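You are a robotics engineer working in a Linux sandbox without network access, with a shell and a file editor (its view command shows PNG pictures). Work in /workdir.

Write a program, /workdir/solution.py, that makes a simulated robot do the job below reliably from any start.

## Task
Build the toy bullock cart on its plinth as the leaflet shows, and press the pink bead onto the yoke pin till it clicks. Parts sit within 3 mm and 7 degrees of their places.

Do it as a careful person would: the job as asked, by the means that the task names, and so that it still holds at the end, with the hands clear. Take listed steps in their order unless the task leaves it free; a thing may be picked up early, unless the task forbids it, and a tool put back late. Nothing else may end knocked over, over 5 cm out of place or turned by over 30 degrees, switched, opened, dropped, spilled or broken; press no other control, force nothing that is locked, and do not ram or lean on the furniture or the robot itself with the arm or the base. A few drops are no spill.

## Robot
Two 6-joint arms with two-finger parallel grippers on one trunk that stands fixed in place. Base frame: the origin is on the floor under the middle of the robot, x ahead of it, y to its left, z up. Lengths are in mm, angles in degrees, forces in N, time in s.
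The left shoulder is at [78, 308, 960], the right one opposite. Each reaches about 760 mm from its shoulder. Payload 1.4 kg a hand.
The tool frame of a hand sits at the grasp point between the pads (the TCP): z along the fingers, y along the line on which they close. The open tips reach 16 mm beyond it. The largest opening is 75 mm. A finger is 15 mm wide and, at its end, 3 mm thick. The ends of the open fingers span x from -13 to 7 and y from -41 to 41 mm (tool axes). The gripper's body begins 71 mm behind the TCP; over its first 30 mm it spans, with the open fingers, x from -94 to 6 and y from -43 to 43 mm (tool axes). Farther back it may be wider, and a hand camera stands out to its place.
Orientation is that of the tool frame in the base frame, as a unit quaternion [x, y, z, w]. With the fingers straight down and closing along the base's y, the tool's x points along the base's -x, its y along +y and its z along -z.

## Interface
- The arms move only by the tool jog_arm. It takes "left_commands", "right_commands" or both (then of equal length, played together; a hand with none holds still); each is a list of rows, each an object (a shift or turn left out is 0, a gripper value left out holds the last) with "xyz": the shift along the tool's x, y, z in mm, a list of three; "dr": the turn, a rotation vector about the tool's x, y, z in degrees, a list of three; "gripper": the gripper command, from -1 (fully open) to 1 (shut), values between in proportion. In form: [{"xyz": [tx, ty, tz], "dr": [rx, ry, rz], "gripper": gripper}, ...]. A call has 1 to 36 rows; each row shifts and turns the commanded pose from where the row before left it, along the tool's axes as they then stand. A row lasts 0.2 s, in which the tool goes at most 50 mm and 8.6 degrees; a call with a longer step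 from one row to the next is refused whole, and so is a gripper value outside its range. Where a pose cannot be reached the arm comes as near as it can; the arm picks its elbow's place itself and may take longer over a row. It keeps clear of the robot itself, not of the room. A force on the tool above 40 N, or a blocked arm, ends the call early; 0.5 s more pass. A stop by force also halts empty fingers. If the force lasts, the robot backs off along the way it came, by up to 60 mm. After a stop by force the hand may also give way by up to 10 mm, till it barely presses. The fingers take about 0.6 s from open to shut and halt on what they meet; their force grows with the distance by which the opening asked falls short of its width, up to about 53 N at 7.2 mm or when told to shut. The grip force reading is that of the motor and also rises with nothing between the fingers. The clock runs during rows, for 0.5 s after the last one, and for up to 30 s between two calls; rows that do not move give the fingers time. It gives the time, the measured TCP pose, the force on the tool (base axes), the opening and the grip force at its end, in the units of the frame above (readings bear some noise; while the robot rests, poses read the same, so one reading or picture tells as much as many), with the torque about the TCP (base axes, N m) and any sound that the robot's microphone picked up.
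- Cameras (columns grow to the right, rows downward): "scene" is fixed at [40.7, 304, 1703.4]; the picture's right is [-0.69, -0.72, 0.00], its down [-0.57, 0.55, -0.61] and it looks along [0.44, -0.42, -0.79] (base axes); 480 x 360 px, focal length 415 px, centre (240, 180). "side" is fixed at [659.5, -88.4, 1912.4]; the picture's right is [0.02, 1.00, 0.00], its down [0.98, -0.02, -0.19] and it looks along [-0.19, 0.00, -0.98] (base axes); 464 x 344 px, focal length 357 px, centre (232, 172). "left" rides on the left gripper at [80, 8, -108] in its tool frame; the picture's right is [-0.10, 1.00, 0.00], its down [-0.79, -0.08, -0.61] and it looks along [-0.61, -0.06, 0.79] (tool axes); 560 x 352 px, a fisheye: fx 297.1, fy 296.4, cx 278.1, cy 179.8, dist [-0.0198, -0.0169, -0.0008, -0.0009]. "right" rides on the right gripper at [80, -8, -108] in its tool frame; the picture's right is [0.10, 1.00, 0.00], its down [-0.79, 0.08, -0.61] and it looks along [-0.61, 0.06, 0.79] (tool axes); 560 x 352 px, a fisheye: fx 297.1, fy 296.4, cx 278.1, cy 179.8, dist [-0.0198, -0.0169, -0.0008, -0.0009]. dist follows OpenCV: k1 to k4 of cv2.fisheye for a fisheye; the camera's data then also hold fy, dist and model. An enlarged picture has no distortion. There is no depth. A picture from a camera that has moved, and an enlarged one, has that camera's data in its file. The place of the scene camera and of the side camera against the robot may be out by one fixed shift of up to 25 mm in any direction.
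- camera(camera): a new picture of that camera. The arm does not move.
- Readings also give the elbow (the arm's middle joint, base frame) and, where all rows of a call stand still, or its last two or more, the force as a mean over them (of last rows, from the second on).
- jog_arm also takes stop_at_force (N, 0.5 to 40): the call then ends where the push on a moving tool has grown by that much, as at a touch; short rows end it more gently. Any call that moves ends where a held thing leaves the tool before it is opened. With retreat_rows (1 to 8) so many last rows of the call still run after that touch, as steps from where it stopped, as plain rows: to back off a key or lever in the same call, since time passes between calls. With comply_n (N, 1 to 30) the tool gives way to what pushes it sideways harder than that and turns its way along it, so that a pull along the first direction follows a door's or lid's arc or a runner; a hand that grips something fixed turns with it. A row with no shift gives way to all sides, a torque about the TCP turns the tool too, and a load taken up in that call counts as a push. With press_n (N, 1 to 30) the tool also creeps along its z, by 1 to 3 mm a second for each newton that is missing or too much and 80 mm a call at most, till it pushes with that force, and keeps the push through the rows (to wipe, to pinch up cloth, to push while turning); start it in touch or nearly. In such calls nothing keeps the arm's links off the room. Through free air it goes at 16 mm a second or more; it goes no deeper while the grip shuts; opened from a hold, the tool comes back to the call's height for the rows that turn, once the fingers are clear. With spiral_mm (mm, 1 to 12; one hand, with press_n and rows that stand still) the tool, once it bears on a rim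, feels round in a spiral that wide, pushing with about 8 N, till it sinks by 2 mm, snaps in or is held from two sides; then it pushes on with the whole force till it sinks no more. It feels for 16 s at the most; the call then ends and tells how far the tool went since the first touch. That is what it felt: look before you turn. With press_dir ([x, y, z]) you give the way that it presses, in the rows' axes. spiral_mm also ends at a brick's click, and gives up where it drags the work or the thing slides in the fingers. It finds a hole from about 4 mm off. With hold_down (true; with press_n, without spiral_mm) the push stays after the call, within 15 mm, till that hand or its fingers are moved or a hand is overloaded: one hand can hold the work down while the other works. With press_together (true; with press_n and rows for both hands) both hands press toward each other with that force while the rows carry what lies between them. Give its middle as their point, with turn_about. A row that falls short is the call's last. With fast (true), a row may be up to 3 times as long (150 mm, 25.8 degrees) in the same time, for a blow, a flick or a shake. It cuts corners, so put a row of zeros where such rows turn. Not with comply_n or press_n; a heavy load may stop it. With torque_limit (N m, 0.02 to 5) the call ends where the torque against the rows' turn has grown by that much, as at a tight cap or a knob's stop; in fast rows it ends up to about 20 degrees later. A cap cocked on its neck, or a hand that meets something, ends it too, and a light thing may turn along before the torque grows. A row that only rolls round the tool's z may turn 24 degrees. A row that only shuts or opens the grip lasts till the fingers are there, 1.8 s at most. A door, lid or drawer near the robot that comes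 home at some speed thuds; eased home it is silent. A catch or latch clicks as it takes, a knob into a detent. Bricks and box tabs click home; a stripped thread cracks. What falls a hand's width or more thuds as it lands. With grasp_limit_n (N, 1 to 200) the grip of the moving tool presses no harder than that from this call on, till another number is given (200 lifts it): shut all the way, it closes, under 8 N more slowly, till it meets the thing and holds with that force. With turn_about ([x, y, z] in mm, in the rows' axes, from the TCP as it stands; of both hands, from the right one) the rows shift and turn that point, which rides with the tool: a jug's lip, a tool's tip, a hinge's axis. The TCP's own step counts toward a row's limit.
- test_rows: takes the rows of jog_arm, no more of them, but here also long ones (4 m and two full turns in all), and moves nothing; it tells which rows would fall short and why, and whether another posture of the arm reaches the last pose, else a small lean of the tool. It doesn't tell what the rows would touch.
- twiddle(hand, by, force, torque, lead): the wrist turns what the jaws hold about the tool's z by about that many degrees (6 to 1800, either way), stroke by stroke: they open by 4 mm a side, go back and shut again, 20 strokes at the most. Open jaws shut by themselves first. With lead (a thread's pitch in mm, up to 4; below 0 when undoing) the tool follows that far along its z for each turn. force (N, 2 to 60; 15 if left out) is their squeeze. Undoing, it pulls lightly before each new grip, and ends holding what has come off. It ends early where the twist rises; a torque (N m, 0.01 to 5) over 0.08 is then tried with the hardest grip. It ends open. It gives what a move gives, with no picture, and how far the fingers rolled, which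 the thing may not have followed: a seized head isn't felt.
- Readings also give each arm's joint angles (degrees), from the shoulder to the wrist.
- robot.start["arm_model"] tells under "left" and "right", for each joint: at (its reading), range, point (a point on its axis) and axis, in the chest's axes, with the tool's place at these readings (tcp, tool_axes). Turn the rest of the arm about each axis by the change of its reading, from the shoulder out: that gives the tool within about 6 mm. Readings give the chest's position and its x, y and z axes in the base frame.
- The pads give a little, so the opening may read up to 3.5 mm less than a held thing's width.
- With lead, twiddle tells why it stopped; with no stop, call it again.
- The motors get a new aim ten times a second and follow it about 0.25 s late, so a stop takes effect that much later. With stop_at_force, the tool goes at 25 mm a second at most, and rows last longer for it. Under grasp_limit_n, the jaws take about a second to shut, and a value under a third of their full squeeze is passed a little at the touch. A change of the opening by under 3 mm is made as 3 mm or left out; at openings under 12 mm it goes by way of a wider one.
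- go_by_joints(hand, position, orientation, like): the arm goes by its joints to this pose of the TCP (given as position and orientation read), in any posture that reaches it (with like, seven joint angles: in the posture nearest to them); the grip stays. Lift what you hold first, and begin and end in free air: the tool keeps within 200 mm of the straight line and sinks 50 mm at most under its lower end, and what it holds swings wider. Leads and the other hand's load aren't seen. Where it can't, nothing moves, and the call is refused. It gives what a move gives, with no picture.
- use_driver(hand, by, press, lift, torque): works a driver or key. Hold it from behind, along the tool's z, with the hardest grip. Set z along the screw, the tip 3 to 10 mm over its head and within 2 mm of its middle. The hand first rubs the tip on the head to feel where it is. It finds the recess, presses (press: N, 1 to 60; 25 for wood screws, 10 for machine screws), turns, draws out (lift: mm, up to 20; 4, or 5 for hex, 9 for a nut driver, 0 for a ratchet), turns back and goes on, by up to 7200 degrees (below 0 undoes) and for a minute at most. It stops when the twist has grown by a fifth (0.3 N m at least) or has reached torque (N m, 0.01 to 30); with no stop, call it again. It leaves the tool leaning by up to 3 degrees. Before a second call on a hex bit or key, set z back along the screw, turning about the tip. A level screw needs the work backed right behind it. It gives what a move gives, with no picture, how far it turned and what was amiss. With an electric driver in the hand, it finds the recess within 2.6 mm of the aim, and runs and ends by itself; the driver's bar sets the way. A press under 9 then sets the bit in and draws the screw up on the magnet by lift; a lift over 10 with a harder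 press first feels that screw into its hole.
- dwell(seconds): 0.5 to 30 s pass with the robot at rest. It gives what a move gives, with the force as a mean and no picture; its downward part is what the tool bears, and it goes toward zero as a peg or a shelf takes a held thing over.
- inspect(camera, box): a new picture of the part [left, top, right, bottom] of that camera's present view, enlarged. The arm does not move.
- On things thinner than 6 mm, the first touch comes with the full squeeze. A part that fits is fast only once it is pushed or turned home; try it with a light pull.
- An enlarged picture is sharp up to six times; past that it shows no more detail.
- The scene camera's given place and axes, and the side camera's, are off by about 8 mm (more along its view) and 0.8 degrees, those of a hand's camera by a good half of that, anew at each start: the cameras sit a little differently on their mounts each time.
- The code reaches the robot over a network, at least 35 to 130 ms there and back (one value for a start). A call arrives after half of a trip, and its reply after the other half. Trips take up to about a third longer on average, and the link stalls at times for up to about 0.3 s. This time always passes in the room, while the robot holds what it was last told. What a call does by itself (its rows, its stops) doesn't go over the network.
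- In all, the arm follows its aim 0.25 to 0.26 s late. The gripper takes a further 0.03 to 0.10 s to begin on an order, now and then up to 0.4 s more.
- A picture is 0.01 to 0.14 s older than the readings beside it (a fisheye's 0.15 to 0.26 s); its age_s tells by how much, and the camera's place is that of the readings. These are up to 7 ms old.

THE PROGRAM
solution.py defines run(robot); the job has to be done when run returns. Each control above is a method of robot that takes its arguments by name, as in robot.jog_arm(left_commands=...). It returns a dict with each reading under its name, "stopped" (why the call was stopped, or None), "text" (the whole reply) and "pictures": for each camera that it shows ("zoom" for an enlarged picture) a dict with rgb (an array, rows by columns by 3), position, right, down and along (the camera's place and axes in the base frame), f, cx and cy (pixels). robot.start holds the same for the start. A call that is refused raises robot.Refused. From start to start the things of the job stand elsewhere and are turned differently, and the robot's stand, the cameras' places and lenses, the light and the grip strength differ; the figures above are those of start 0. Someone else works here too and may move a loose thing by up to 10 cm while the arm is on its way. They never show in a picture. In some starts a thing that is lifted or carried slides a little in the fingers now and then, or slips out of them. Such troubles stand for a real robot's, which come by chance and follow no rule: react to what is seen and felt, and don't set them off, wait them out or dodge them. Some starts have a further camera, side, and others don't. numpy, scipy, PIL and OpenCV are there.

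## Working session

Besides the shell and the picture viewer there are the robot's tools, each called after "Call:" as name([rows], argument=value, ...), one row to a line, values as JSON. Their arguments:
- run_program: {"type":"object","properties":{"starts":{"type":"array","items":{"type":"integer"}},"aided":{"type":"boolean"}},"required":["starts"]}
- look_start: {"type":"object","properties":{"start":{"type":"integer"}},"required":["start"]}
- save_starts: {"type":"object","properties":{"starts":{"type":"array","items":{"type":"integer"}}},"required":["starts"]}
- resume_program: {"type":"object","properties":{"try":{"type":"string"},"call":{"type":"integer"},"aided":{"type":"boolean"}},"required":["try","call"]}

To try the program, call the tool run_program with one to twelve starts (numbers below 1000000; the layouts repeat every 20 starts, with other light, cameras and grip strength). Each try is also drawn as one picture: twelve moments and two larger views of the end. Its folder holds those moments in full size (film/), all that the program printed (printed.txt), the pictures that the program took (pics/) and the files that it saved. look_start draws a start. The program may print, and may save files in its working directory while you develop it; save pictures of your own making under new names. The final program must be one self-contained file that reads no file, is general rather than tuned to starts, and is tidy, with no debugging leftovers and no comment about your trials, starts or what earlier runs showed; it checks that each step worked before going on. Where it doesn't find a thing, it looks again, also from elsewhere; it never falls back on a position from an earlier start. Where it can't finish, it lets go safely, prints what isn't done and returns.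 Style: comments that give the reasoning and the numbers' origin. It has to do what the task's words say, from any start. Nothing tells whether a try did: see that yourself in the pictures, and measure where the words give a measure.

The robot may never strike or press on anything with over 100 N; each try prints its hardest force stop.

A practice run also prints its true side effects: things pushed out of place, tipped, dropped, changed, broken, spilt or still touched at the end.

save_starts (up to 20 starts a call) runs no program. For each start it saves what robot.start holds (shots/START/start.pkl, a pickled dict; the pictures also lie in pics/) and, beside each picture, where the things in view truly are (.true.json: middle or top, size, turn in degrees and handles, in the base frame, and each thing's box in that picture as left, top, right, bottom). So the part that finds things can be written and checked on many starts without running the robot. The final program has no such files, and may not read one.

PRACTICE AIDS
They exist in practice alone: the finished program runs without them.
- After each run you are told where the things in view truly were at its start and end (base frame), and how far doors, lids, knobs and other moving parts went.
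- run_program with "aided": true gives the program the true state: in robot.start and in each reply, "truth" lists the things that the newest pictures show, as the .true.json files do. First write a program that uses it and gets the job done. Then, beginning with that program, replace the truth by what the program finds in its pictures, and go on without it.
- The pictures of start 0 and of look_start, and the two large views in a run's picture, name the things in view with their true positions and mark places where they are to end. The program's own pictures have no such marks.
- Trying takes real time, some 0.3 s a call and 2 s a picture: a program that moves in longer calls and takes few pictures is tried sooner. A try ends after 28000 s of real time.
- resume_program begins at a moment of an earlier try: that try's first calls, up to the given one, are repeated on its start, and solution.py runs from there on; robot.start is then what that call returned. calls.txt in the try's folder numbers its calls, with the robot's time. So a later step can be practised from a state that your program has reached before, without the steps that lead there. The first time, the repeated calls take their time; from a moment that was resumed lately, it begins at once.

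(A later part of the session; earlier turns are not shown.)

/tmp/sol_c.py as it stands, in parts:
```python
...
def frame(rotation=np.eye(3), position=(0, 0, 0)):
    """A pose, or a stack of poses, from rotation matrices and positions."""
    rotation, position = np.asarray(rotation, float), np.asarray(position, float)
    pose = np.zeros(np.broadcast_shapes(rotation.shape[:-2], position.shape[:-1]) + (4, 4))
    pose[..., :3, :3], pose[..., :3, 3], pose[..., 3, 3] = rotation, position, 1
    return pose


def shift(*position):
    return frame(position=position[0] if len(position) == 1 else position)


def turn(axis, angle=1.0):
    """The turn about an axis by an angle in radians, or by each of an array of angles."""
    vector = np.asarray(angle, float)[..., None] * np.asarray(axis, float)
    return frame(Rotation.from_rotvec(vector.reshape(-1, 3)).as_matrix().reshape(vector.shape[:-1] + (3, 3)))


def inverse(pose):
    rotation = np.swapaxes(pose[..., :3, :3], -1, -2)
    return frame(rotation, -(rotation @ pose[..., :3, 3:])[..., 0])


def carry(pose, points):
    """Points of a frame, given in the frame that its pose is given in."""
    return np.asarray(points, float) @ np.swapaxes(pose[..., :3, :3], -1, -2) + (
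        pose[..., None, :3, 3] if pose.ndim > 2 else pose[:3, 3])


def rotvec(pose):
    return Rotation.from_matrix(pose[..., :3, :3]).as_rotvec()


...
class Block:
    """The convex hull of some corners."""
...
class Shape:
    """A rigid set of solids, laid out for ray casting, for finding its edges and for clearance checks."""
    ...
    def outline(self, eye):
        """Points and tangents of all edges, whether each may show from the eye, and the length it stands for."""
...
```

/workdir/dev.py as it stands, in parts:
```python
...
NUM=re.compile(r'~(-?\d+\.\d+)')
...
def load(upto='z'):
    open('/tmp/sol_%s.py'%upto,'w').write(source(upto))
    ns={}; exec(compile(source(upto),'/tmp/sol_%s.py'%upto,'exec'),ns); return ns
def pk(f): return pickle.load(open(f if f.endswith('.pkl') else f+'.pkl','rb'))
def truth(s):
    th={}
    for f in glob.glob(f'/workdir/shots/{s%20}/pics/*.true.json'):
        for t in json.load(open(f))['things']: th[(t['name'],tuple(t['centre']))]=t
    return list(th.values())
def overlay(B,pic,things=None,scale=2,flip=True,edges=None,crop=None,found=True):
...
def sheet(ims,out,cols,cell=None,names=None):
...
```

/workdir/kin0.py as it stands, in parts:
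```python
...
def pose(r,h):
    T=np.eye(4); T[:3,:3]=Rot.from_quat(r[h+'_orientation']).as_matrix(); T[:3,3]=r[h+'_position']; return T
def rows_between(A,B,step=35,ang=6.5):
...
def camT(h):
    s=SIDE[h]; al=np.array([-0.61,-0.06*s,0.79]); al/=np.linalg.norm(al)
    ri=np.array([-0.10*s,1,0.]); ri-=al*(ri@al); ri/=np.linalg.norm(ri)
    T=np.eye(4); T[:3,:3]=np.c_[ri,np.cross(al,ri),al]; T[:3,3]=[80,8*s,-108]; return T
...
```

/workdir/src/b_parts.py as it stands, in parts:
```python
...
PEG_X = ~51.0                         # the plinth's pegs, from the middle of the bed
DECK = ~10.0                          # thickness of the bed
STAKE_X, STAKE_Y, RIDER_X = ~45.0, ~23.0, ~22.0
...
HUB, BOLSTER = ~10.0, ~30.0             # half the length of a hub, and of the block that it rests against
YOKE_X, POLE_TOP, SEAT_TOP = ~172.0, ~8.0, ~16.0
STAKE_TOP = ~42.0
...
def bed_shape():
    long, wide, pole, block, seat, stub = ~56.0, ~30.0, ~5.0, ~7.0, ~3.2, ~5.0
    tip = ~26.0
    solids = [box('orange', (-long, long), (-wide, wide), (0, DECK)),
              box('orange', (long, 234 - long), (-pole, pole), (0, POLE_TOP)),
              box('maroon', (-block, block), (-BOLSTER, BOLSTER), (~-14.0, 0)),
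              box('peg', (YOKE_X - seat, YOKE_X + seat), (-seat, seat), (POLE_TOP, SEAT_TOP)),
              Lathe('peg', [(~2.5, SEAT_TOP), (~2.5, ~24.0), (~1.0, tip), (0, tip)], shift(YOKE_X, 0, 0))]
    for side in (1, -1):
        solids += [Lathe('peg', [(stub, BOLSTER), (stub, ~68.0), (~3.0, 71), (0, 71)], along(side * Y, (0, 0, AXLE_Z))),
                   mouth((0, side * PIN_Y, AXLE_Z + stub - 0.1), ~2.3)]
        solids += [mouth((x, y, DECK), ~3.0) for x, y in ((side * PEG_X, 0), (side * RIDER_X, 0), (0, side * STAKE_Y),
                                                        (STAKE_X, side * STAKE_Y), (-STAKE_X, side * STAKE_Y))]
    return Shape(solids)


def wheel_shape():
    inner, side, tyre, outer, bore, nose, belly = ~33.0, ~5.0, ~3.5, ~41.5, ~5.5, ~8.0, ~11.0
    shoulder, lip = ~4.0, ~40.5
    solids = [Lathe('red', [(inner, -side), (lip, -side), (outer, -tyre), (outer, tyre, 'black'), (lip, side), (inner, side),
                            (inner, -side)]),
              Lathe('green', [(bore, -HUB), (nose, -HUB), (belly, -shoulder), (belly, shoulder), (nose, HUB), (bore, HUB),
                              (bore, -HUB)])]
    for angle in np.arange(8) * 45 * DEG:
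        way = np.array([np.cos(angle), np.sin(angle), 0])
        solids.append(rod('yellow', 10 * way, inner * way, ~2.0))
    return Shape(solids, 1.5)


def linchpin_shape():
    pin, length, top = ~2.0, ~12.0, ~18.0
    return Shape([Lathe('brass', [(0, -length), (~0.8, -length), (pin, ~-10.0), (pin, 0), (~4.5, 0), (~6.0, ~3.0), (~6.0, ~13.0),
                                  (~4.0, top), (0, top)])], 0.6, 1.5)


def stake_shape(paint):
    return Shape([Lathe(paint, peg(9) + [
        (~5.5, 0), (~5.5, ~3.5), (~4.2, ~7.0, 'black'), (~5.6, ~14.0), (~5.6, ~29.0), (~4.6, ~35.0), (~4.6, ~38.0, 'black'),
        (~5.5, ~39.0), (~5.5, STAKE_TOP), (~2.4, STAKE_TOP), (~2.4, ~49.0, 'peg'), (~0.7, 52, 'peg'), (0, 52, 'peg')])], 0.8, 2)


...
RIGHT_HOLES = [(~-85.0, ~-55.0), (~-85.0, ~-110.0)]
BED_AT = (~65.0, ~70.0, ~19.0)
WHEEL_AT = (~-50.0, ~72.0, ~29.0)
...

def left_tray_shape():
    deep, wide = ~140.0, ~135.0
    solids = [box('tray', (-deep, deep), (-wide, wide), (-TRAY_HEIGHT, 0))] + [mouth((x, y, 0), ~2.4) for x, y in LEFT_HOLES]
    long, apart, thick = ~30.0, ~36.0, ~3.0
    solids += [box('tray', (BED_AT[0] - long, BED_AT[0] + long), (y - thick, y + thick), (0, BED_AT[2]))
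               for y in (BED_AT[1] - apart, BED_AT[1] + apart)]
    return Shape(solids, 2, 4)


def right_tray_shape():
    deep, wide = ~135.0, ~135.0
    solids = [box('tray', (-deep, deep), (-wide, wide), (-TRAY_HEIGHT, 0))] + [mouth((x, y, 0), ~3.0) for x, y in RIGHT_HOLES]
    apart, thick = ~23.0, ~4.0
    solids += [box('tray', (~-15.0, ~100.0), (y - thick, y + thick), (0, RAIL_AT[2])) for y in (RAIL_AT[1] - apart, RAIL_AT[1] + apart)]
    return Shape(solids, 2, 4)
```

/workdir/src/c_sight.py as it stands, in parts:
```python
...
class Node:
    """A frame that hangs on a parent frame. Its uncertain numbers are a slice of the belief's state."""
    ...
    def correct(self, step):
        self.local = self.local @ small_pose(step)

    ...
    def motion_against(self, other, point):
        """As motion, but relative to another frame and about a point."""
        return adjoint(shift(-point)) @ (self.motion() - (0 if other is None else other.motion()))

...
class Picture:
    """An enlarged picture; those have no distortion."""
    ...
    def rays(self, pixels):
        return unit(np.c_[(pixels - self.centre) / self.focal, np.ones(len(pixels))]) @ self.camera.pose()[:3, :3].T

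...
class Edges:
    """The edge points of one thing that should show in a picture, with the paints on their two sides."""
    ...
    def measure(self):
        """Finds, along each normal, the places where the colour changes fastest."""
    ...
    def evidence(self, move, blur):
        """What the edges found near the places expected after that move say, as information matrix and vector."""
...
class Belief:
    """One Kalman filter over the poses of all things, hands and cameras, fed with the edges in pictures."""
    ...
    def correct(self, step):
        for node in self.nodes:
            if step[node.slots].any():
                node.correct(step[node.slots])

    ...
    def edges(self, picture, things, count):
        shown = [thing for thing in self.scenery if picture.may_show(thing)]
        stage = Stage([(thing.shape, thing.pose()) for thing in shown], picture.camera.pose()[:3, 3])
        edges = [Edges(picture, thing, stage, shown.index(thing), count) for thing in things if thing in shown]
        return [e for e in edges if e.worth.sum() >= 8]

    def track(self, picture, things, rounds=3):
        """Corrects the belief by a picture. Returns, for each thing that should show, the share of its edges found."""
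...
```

View /workdir/v/a.png

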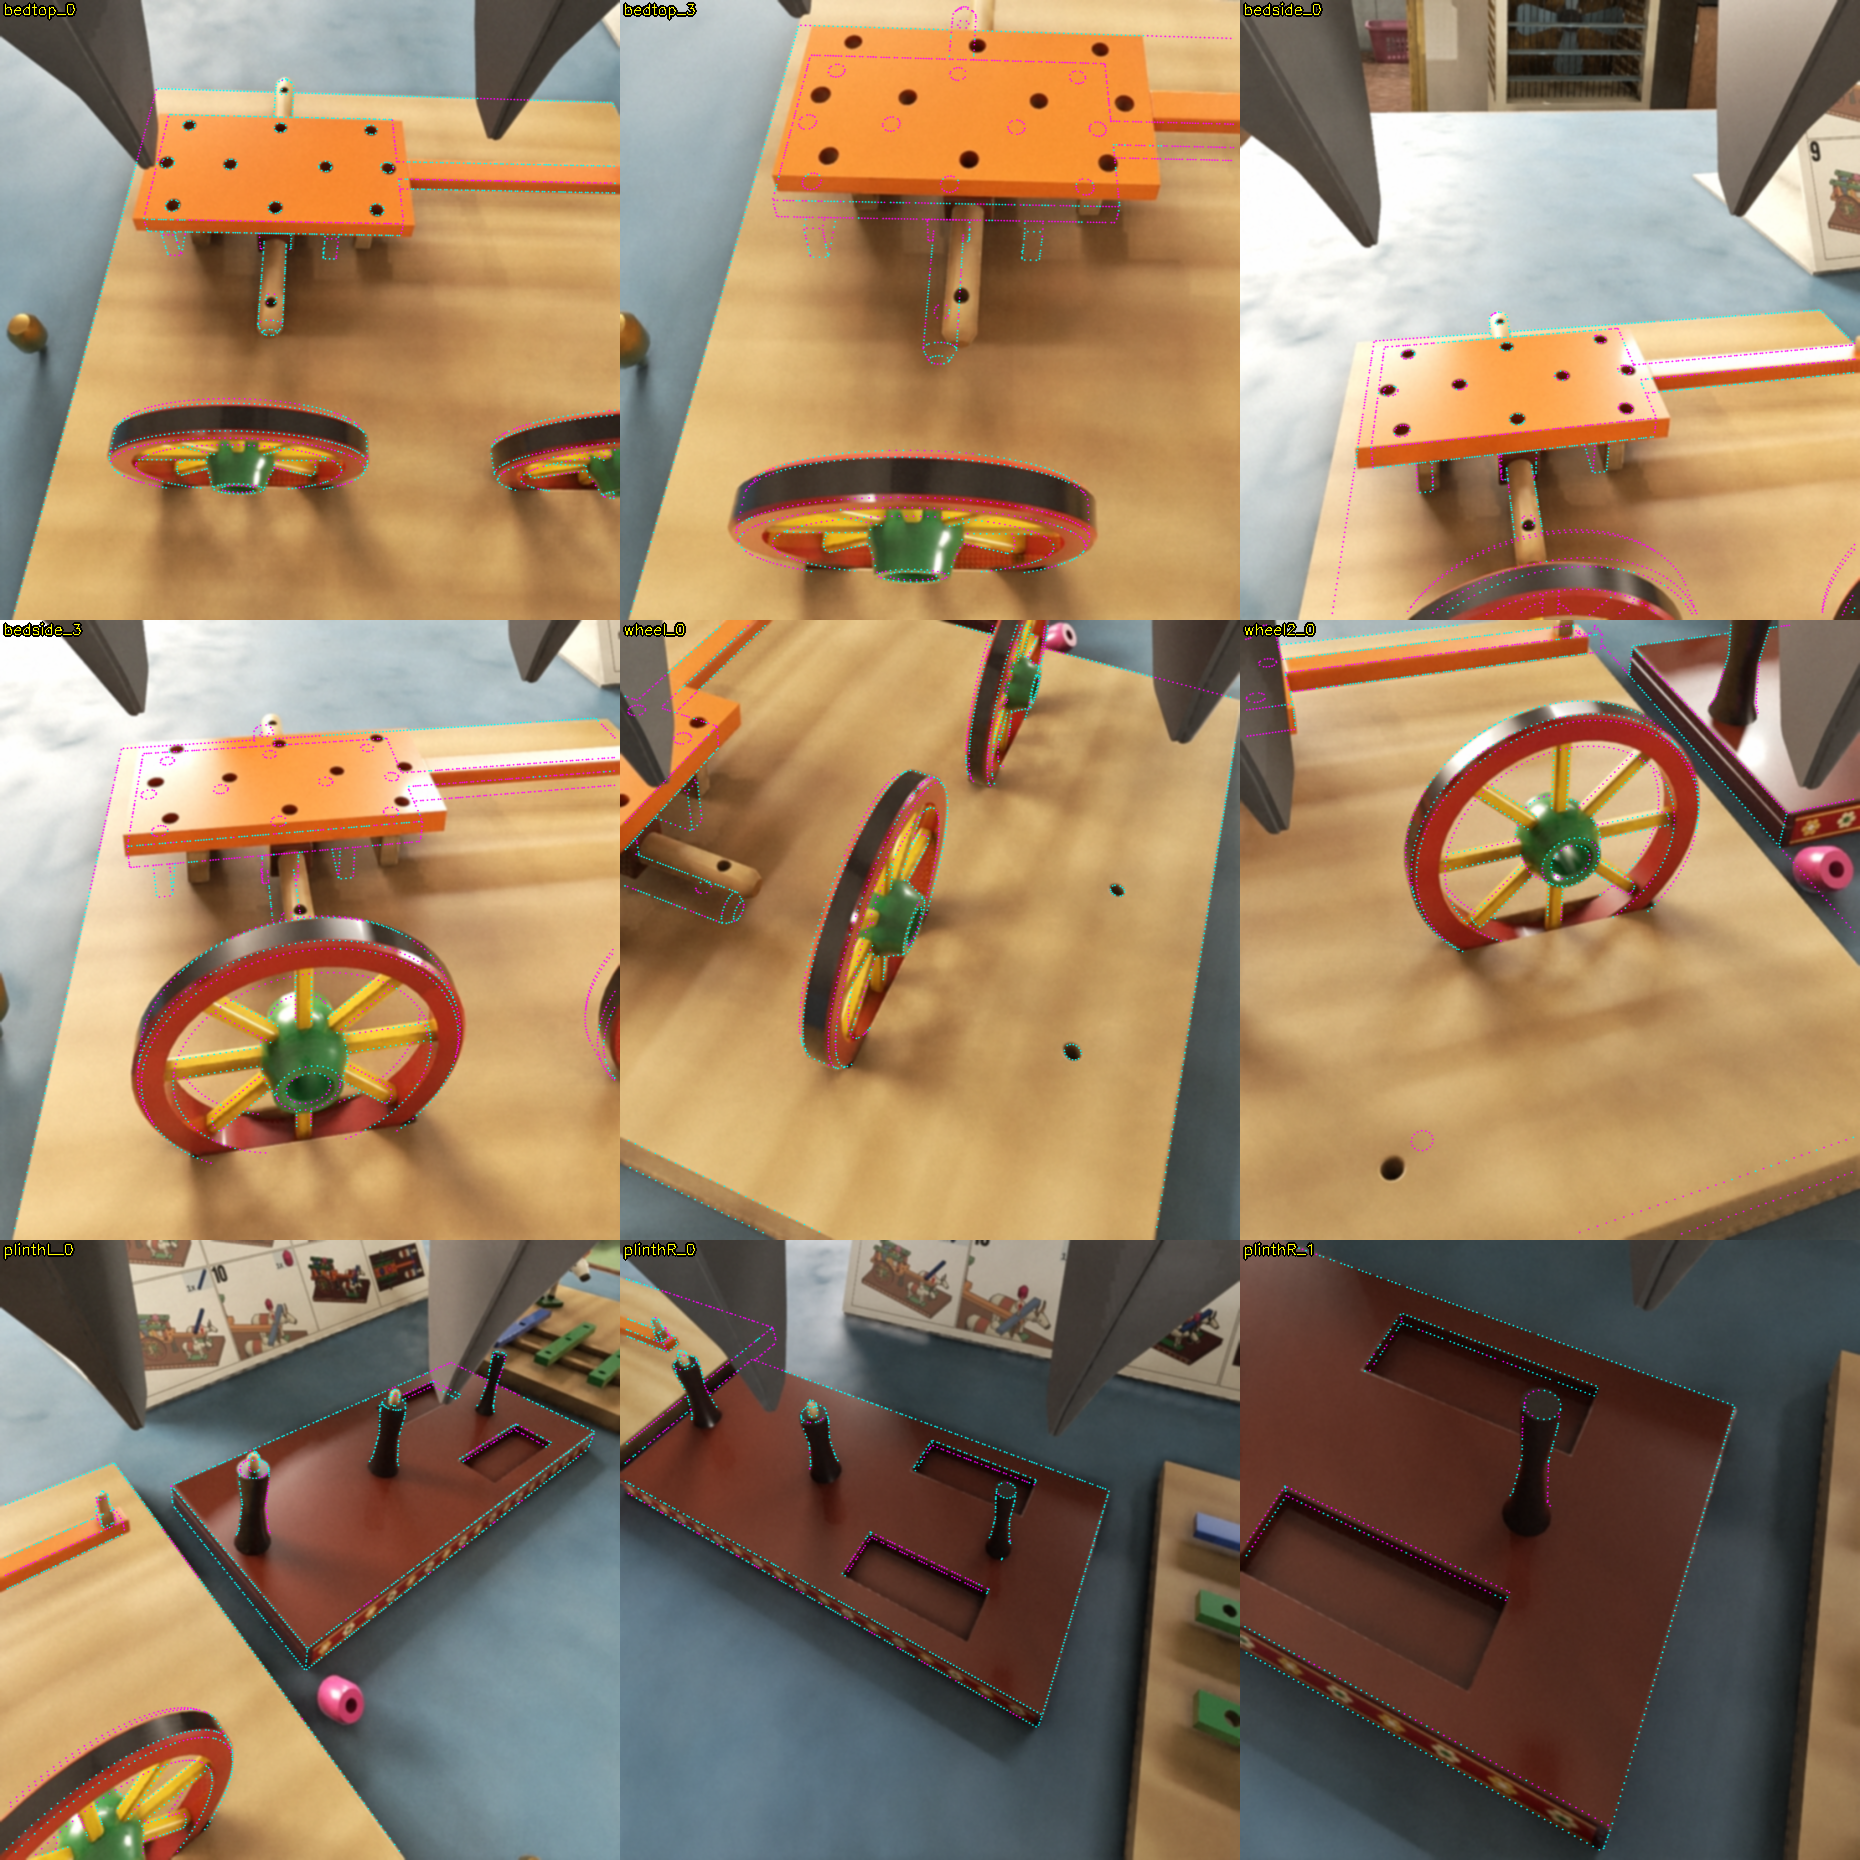

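```bash
cd /workdir && cat >> src/b_parts.py <<'EOF'


def finger_shape(side):
    """A finger in tool axes, with its pad at y = 0. Each level is z, then the spans in x and y."""
    levels = [(16, (~-7.0, ~5.5), (0, ~2.0)), (~12.0, (~-10.5, 7), (0, ~3.2)), (~-12.0, (~-27.0, ~7.0), (~0.9, ~8.0)),
              (~-55.0, (~-58.0, ~7.0), (~2.4, ~21.0)), (-71, (-85, 7), (3, 23))]
    rings = [[(x, side * y, z) for x in xs for y in ys] for z, xs, ys in levels]
    return Shape([Block('grey', low + high) for low, high in zip(rings, rings[1:])], 1, 3)
EOF
sed -i 's/long, wide, pole, block, seat, stub = ~56.0/long, wide, pole, block, seat, stub = ~60.0/; s/YOKE_X, POLE_TOP, SEAT_TOP = ~172.0/YOKE_X, POLE_TOP, SEAT_TOP = ~167.0/; s/^DECK = ~10.0/DECK = ~9.0/; s/nose, belly = ~33.0, ~5.0, ~3.5/nose, belly = ~35.0, ~4.2, ~3.0/; s/^BED_AT = (~65.0, ~70.0/BED_AT = (~65.0, ~60.0/' src/b_parts.py
cat > fit.py <<'EOF'
import sys,time; sys.path.insert(0,'/workdir')
from dev import *
from kin0 import camT
import scipy.sparse as sp, scipy.sparse.linalg as spl
NS=load('c'); globals().update(NS)
PF='/workdir/src/b_parts.py'
SRC=open(PF).read(); theta=np.array([float(x) for x in NUM.findall(SRC)])
where=[]
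for m in NUM.finditer(SRC):
    ls=SRC.rfind('\n',0,m.start())+1
    where.append(None if SRC[ls]!=' ' else re.findall(r'def (\w+)',SRC[:m.start()])[-1])
cnt=iter(range(10**6)); CODE=compile(NUM.sub(lambda m:'TH[%d]'%next(cnt),SRC),'parts','exec')
KINDS={n:(n+'_shape',()) for n in 'plinth bed wheel linchpin churn driver bead rail yoke bullock left_tray right_tray'.split()}
KINDS.update(red=('stake_shape',('red',)),yellow=('stake_shape',('yellow',)),fp=('finger_shape',(1,)),fm=('finger_shape',(-1,)))
def build(th,only=None):
    ns=dict(NS); ns['TH']=th; exec(CODE,ns)
    return {k:ns[f](*a) for k,(f,a) in KINDS.items() if only in(None,'peg',f)},ns
S,PN=build(theta)
TABLE=Shape([box('table',(250,1100),(-900,900),(700,740))],80,80)
def picT(p):
    R=np.c_[p['right'],p['down'],p['along']]; return frame(Rotation.from_matrix(R).as_matrix(),p['position'])
def rz(d): return turn(Z,d*DEG)
class Sess:
    def __init__(s,start):
        s.B=B=Belief(); s.pics=[]; s.mount={}; s.start=start; s.tools={}
        t=Node(B,'table',TABLE); B.scenery.append(t); s.by={}
        s.f=[Node(B,k,S[k]) for k in('fp','fm')]
        T=truth(start); g=lambda n:[t for t in T if t['name'].endswith(n)]
        up=((.3,.3,.7),(.6,.6,.3))
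        p=g('plinth')[0]; s.add('plinth',shift(*p['centre'][:2],740)@rz(p['yaw']),(.05,.05,.5),(.5,.5,.05))
        p=g('bed')[0]; A=shift(*p['centre'][:2],756)@rz(p['yaw']); s.add('bed',A@shift(-57,0,19),(.5,.5,.6),1)
        tr=s.add('left_tray',A@shift(-57,0,0)@rz(90)@shift(-PN['BED_AT'][0],-PN['BED_AT'][1],0),(.05,.05,1),(4,4,.1))
        for p in g('wheel'): s.add('wheel',shift(*p['centre'])@rz(p['yaw']+90)@turn(Y,90*DEG),1.5,.7)
        for p in g('stake'): s.add(p['name'].split()[0],shift(*p['centre'][:2],756),(.7,.7,.01),(.5,.5,.1))
        rails=sorted(g('rail'),key=lambda t:t['centre'][0])
        for p in rails: s.add('rail',shift(*p['centre'][:2],764)@rz(p['yaw']),*up)
        A=shift(*rails[0]['centre'][:2],756)@rz(rails[0]['yaw']+90)
        s.add('yoke',A@shift(90,0,8)@rz(90),(.3,.3,1),(2,2,.3))
        s.add('right_tray',A@shift(-PN['RAIL_AT'][0],-PN['RAIL_AT'][1],0),(.05,.05,1),(4,4,.1))
        for p in g('bullock'):
            if p['tilt']==0: s.add('bullock',shift(*p['centre'][:2],p['foot_top_z'][0])@rz(p['yaw'])@shift(-13,0,0),(.3,.3,1),(2,2,.3))
        for p in g('linchpin'):
            if p['tilt']<10: s.add('linchpin',shift(*p['centre'])@shift(0,0,-3),(2,2,.01),.6)
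        for p in g('churn'):
            if p['tilt']<10: s.add('churn',shift(*p['centre'])@shift(0,0,-19),(1,1,.01),.6)
    def add(s,k,T,deg,mm):
        b=Node(s.B,k,S[k]); b.put(None,T,np.array(deg),np.array(mm)); s.B.scenery.append(b); s.by.setdefault(k,[]).append(b); return b
    def pic(s,f,use=None):
        d=pk('/workdir/runs/'+f); h=d['hand']; B=s.B
        if h not in s.mount:
            c=s.mount[h]=Node(B,'cam')
            if h in('left','right'): c.put(None,camT(h),.5,3.5)
            else: c.put(None,picT(d['pic']),.8,14)
        p=Picture(d['pic'],s.mount[h]); p.name=f; p.hand=h; p.use=use; p.tool=None; p.raw=d['pic']['rgb']; p.read=d['read']
        if h in('left','right'):
            T=picT(d['pic'])@inverse(camT(h)); p.T=T
            for T0,n in s.tools.get(h,[]):
                if np.linalg.norm(T0[:3,3]-T[:3,3])<1.5 and np.linalg.norm(rotvec(inverse(T0)@T))<.004: p.tool=n
            if p.tool is None:
                p.tool=Node(B,'tool'); p.tool.put(None,T,2.5,6); s.tools.setdefault(h,[]).append((T,p.tool))
            p.w=d['read'][h+'_grip_width']
        s.pics.append(p); return p
    def select(s,p):
        B=s.B; B.scenery=[b for b in B.scenery if b not in s.f]
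        if p.tool is not None:
            p.camera.parent=p.tool
            for f,sd in zip(s.f,(1,-1)): f.parent=p.tool; f.local=shift(0,sd*p.w/2,0)
            B.scenery+=s.f
        return [b for b in B.scenery[1:] if p.use is None or b.name in p.use]
    def init(s,skip=()):
        s.prior=s.B.spread.copy(); s.local0=[n.local.copy() for n in s.B.nodes]
        for p in s.pics:
            th=[b for b in s.select(p) if b.name not in skip]
            keep=s.B.spread.copy()
            p.res=s.B.track(p,th); s.B.spread=.2*keep+.8*s.B.spread
    def ray(s,p,u,v,z):
        s.select(p); r=p.rays(p.size[None]-1.-np.array([[u,v]]))[0]; e=p.camera.pose()[:3,3]; return e+r*(z-e[2])/r[2]
def solve(sessions,blur,free=None,reach=9,sig=1.5):
    global theta,S,PN
    Edges.REACH=reach
    D={k:[] for k in S}
    for i in range(len(theta)):
        if free is not None and not free(i): continue
        for eps in(1e-4,-1e-4):
            th=theta.copy(); th[i]+=eps; S2,_=build(th,where[i])
            ok=all(S2[k].creases.shape==S[k].creases.shape and S2[k].flanks.shape==S[k].flanks.shape for k in S2)
            if ok: break
        for k in S2:
            if ok and (abs(S2[k].creases-S[k].creases).max()>0 or (len(S[k].flanks) and abs(S2[k].flanks-S[k].flanks).max()>0)): D[k].append((i,eps,S2[k]))
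    n=len(theta); Ht=np.eye(n)/sig**2; gt=np.zeros(n); back=[]; stats={}
    for s in sessions:
        N=len(s.B.spread); H=np.zeros((n+N,n+N)); g=np.zeros(n+N)
        for p in s.pics:
            for e in s.B.edges(p,s.select(p),900):
                k=e.thing.name; e.measure(); e.evidence(np.zeros(6),blur); stats.setdefault(k,[]).append(e.support)
                if e.support<.3: continue
                T=e.thing.pose(); eye=carry(inverse(T),p.camera.pose()[:3,3]); P0=S[k].outline(eye)[0][e.index]
                J=np.zeros((len(e),n+N)); J[:,n:]=e.rows@e.thing.motion_against(p.camera,e.middle)
                for i,eps,sh in D[k]:
                    dP=(sh.outline(eye)[0][e.index]-P0)/eps
                    if abs(dP).max()<300: J[:,i]=dot(dP@T[:3,:3].T,e.rows[:,3:])
                w=e.trust*np.sqrt(e.worth)/(.25*blur**2+(.1*e.scale)**2)*.3
                nz=np.flatnonzero(abs(J).max(0)>0); Jz=J[:,nz]; H[np.ix_(nz,nz)]+=Jz.T*w@Jz; g[nz]+=Jz.T*w@e.found
        off=np.zeros(N)
        for nd,L0 in zip(s.B.nodes,s.local0):
            if nd not in s.f: E=inverse(L0)@nd.local; off[nd.slots]=np.r_[rotvec(E),E[:3,3]]
        I=np.linalg.inv(s.prior+np.eye(N)*1e-10); A=np.linalg.inv(H[n:,n:]+I); gp=g[n:]-I@off
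        Ht+=H[:n,:n]-H[:n,n:]@A@H[n:,:n]; gt+=g[:n]-H[:n,n:]@A@gp; back.append((s,A,gp,H[n:,:n]))
    dt=np.linalg.solve(Ht,gt); theta=theta+dt
    for s,A,gp,C in back: s.B.correct(A@(gp-C@dt))
    S,PN=build(theta)
    for s in sessions:
        for nd in s.B.nodes:
            if nd.name in S: nd.shape=S[nd.name]
    Edges.REACH=9
    print('step %.2f'%abs(dt).max(),{k:round(float(np.mean(v)),2) for k,v in stats.items()},flush=True)
    return np.sqrt(np.diag(np.linalg.inv(Ht)))
def save():
    it=iter(theta); open(PF,'w').write(NUM.sub(lambda m:'~%.2f'%next(it),SRC))
def show(sessions,names,out,cols=3,cell=620,crop=None,scale=2):
    ims=[];ns=[]
    for s in sessions:
        for p in s.pics:
            if names is None or any(p.name.endswith(n) for n in names):
                th=s.select(p); ims.append(overlay(s.B,p,th,flip=p.tool is not None,scale=scale,crop=None if crop is None else [b for b in th if b.name in crop])); ns.append(p.name[4:])
    sheet(ims,out,cols,cell,ns)
EOF
cat > /tmp/f1.py <<'EOF'
import sys; sys.path.insert(0,'/workdir')
import fit; from fit import *
ss=[]
for st in (0,2,4,5,8,10,14,18):
    s=Sess(st); ss.append(s)
    for c in('side','scene'):
        for k in 'MLR':
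            f='0%d_start%d/%s_%s'%(10+st//10,st,c,k)
            if os.path.exists('/workdir/runs/'+f+'.pkl'): s.pic(f)
    s.init(skip=('left_tray','right_tray'))
tray=lambda i: fit.where[i] in('left_tray_shape','right_tray_shape')
for b in (6,5,4,3,2,1.5): solve(ss,b,tray,reach=16,sig=4)
save(); show(ss[:2],None,'a',3)
for s in ss:
    for t,ks in(('left_tray',('bed','wheel')),('right_tray',('rail','yoke','red','yellow','churn'))):
        print(s.start,[(k,np.round((inverse(s.by[t][0].pose())@b.pose())[:3,3],1).tolist()) for k in ks for b in s.by.get(k,[])]) if s.start in (0,4,8) else 0
EOF
time python3 /tmp/f1.py; tail -32 src/b_parts.py | head -24
```

```text
step 3.57 {'plinth': 0.86, 'bed': 0.9, 'left_tray': 0.81, 'wheel': 0.82, 'red': 0.82, 'yellow': 0.84, 'rail': 0.83, 'yoke': 0.81, 'right_tray': 0.81, 'linchpin': 0.9, 'bullock': 0.87, 'churn': 0.88}
step 1.95 {'plinth': 0.85, 'bed': 0.89, 'left_tray': 0.81, 'wheel': 0.81, 'red': 0.81, 'yellow': 0.83, 'rail': 0.82, 'yoke': 0.8, 'right_tray': 0.81, 'linchpin': 0.89, 'bullock': 0.86, 'churn': 0.88}
step 1.50 {'plinth': 0.84, 'bed': 0.87, 'left_tray': 0.8, 'wheel': 0.79, 'red': 0.79, 'yellow': 0.81, 'rail': 0.79, 'yoke': 0.78, 'right_tray': 0.79, 'linchpin': 0.89, 'bullock': 0.85, 'churn': 0.86}
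step 0.89 {'plinth': 0.83, 'bed': 0.85, 'left_tray': 0.79, 'wheel': 0.76, 'red': 0.76, 'yellow': 0.78, 'rail': 0.76, 'yoke': 0.75, 'right_tray': 0.79, 'linchpin': 0.88, 'bullock': 0.83, 'churn': 0.85}
step 1.55 {'plinth': 0.81, 'bed': 0.83, 'left_tray': 0.78, 'wheel': 0.73, 'red': 0.71, 'yellow': 0.73, 'rail': 0.71, 'yoke': 0.71, 'right_tray': 0.76, 'linchpin': 0.87, 'bullock': 0.8, 'churn': 0.83}
step 1.90 {'plinth': 0.79, 'bed': 0.81, 'left_tray': 0.77, 'wheel': 0.7, 'red': 0.68, 'yellow': 0.7, 'rail': 0.69, 'yoke': 0.7, 'right_tray': 0.72, 'linchpin': 0.85, 'bullock': 0.77, 'churn': 0.81}
0 [('bed', [64.9, 60.1, 20.8]), ('wheel', [-50.1, -59.4, 29.2]), ('wheel', [-50.1, 65.8, 29.4])]
0 [('rail', [-0.4, 62.8, 7.9]), ('rail', [44.6, 62.8, 8.0]), ('yoke', [89.5, 63.6, 8.0]), ('red', [-105.3, 54.9, -0.1]), ('red', [-105.7, 4.7, -0.1]), ('red', [-55.1, 104.8, -0.0]), ('red', [-55.4, 54.8, -0.0]), ('yellow', [-105.5, 104.5, -0.1]), ('yellow', [-55.8, 5.1, -0.0])]
4 [('bed', [65.7, 60.4, 20.1]), ('wheel', [-50.2, -59.1, 28.9]), ('wheel', [-49.8, 66.0, 28.9])]
4 [('rail', [-1.1, 62.9, 8.1]), ('rail', [44.1, 63.0, 8.2]), ('yoke', [89.3, 63.7, 8.1]), ('red', [-106.4, 55.1, -0.0]), ('red', [-106.5, 5.1, -0.1]), ('red', [-56.6, 105.2, 0.0]), ('red', [-56.4, 55.2, 0.0]), ('yellow', [-106.4, 105.1, -0.0]), ('yellow', [-56.5, 4.8, -0.0]), ('churn', [-85.9, -50.8, -0.1])]
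8 [('bed', [65.6, 59.8, 19.7]), ('wheel', [-50.5, -59.5, 29.3]), ('wheel', [-50.5, 65.9, 29.1])]
8 [('rail', [-0.2, 63.6, 8.0]), ('rail', [45.0, 63.2, 8.0]), ('yoke', [90.4, 63.7, 7.9]), ('red', [-105.3, 55.4, -0.0]), ('red', [-105.1, 5.4, -0.0]), ('red', [-55.3, 106.0, -0.0]), ('red', [-55.3, 56.2, -0.0]), ('yellow', [-105.4, 105.2, -0.0]), ('yellow', [-55.1, 6.1, -0.1]), ('churn', [-85.6, -49.6, 0.1])]
LEFT_HOLES = [(~-110.00, ~65.00), (~-110.00, ~0.00)]
RIGHT_HOLES = [(~-85.00, ~-55.00), (~-85.00, ~-110.00)]
BED_AT = (~65.00, ~60.00, ~19.00)
WHEEL_AT = (~-50.00, ~72.00, ~29.00)
STAKE_AT = (~-100.00, ~100.00)
RAIL_AT = (~0.00, ~70.00, ~8.00)
YOKE_AT = ~90.00


def left_tray_shape():
    deep, wide = ~139.86, ~135.32
    solids = [box('tray', (-deep, deep), (-wide, wide), (-TRAY_HEIGHT, 0))] + [mouth((x, y, 0), ~2.01) for x, y in LEFT_HOLES]
    long, apart, thick = ~35.87, ~37.30, ~1.95
    solids += [box('tray', (BED_AT[0] - long, BED_AT[0] + long), (y - thick, y + thick), (0, BED_AT[2]))
               for y in (BED_AT[1] - apart, BED_AT[1] + apart)]
    return Shape(solids, 2, 4)


def right_tray_shape():
    deep, wide = ~139.65, ~134.62
    solids = [box('tray', (-deep, deep), (-wide, wide), (-TRAY_HEIGHT, 0))] + [mouth((x, y, 0), ~1.25) for x, y in RIGHT_HOLES]
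    apart, thick = ~25.10, ~2.84
    solids += [box('tray', (~-24.89, ~104.81), (y - thick, y + thick), (0, RAIL_AT[2])) for y in (RAIL_AT[1] - apart, RAIL_AT[1] + apart)]
    return Shape(solids, 2, 4)
real	0m28.565s
user	0m54.597s
sys	0m0.505s
```

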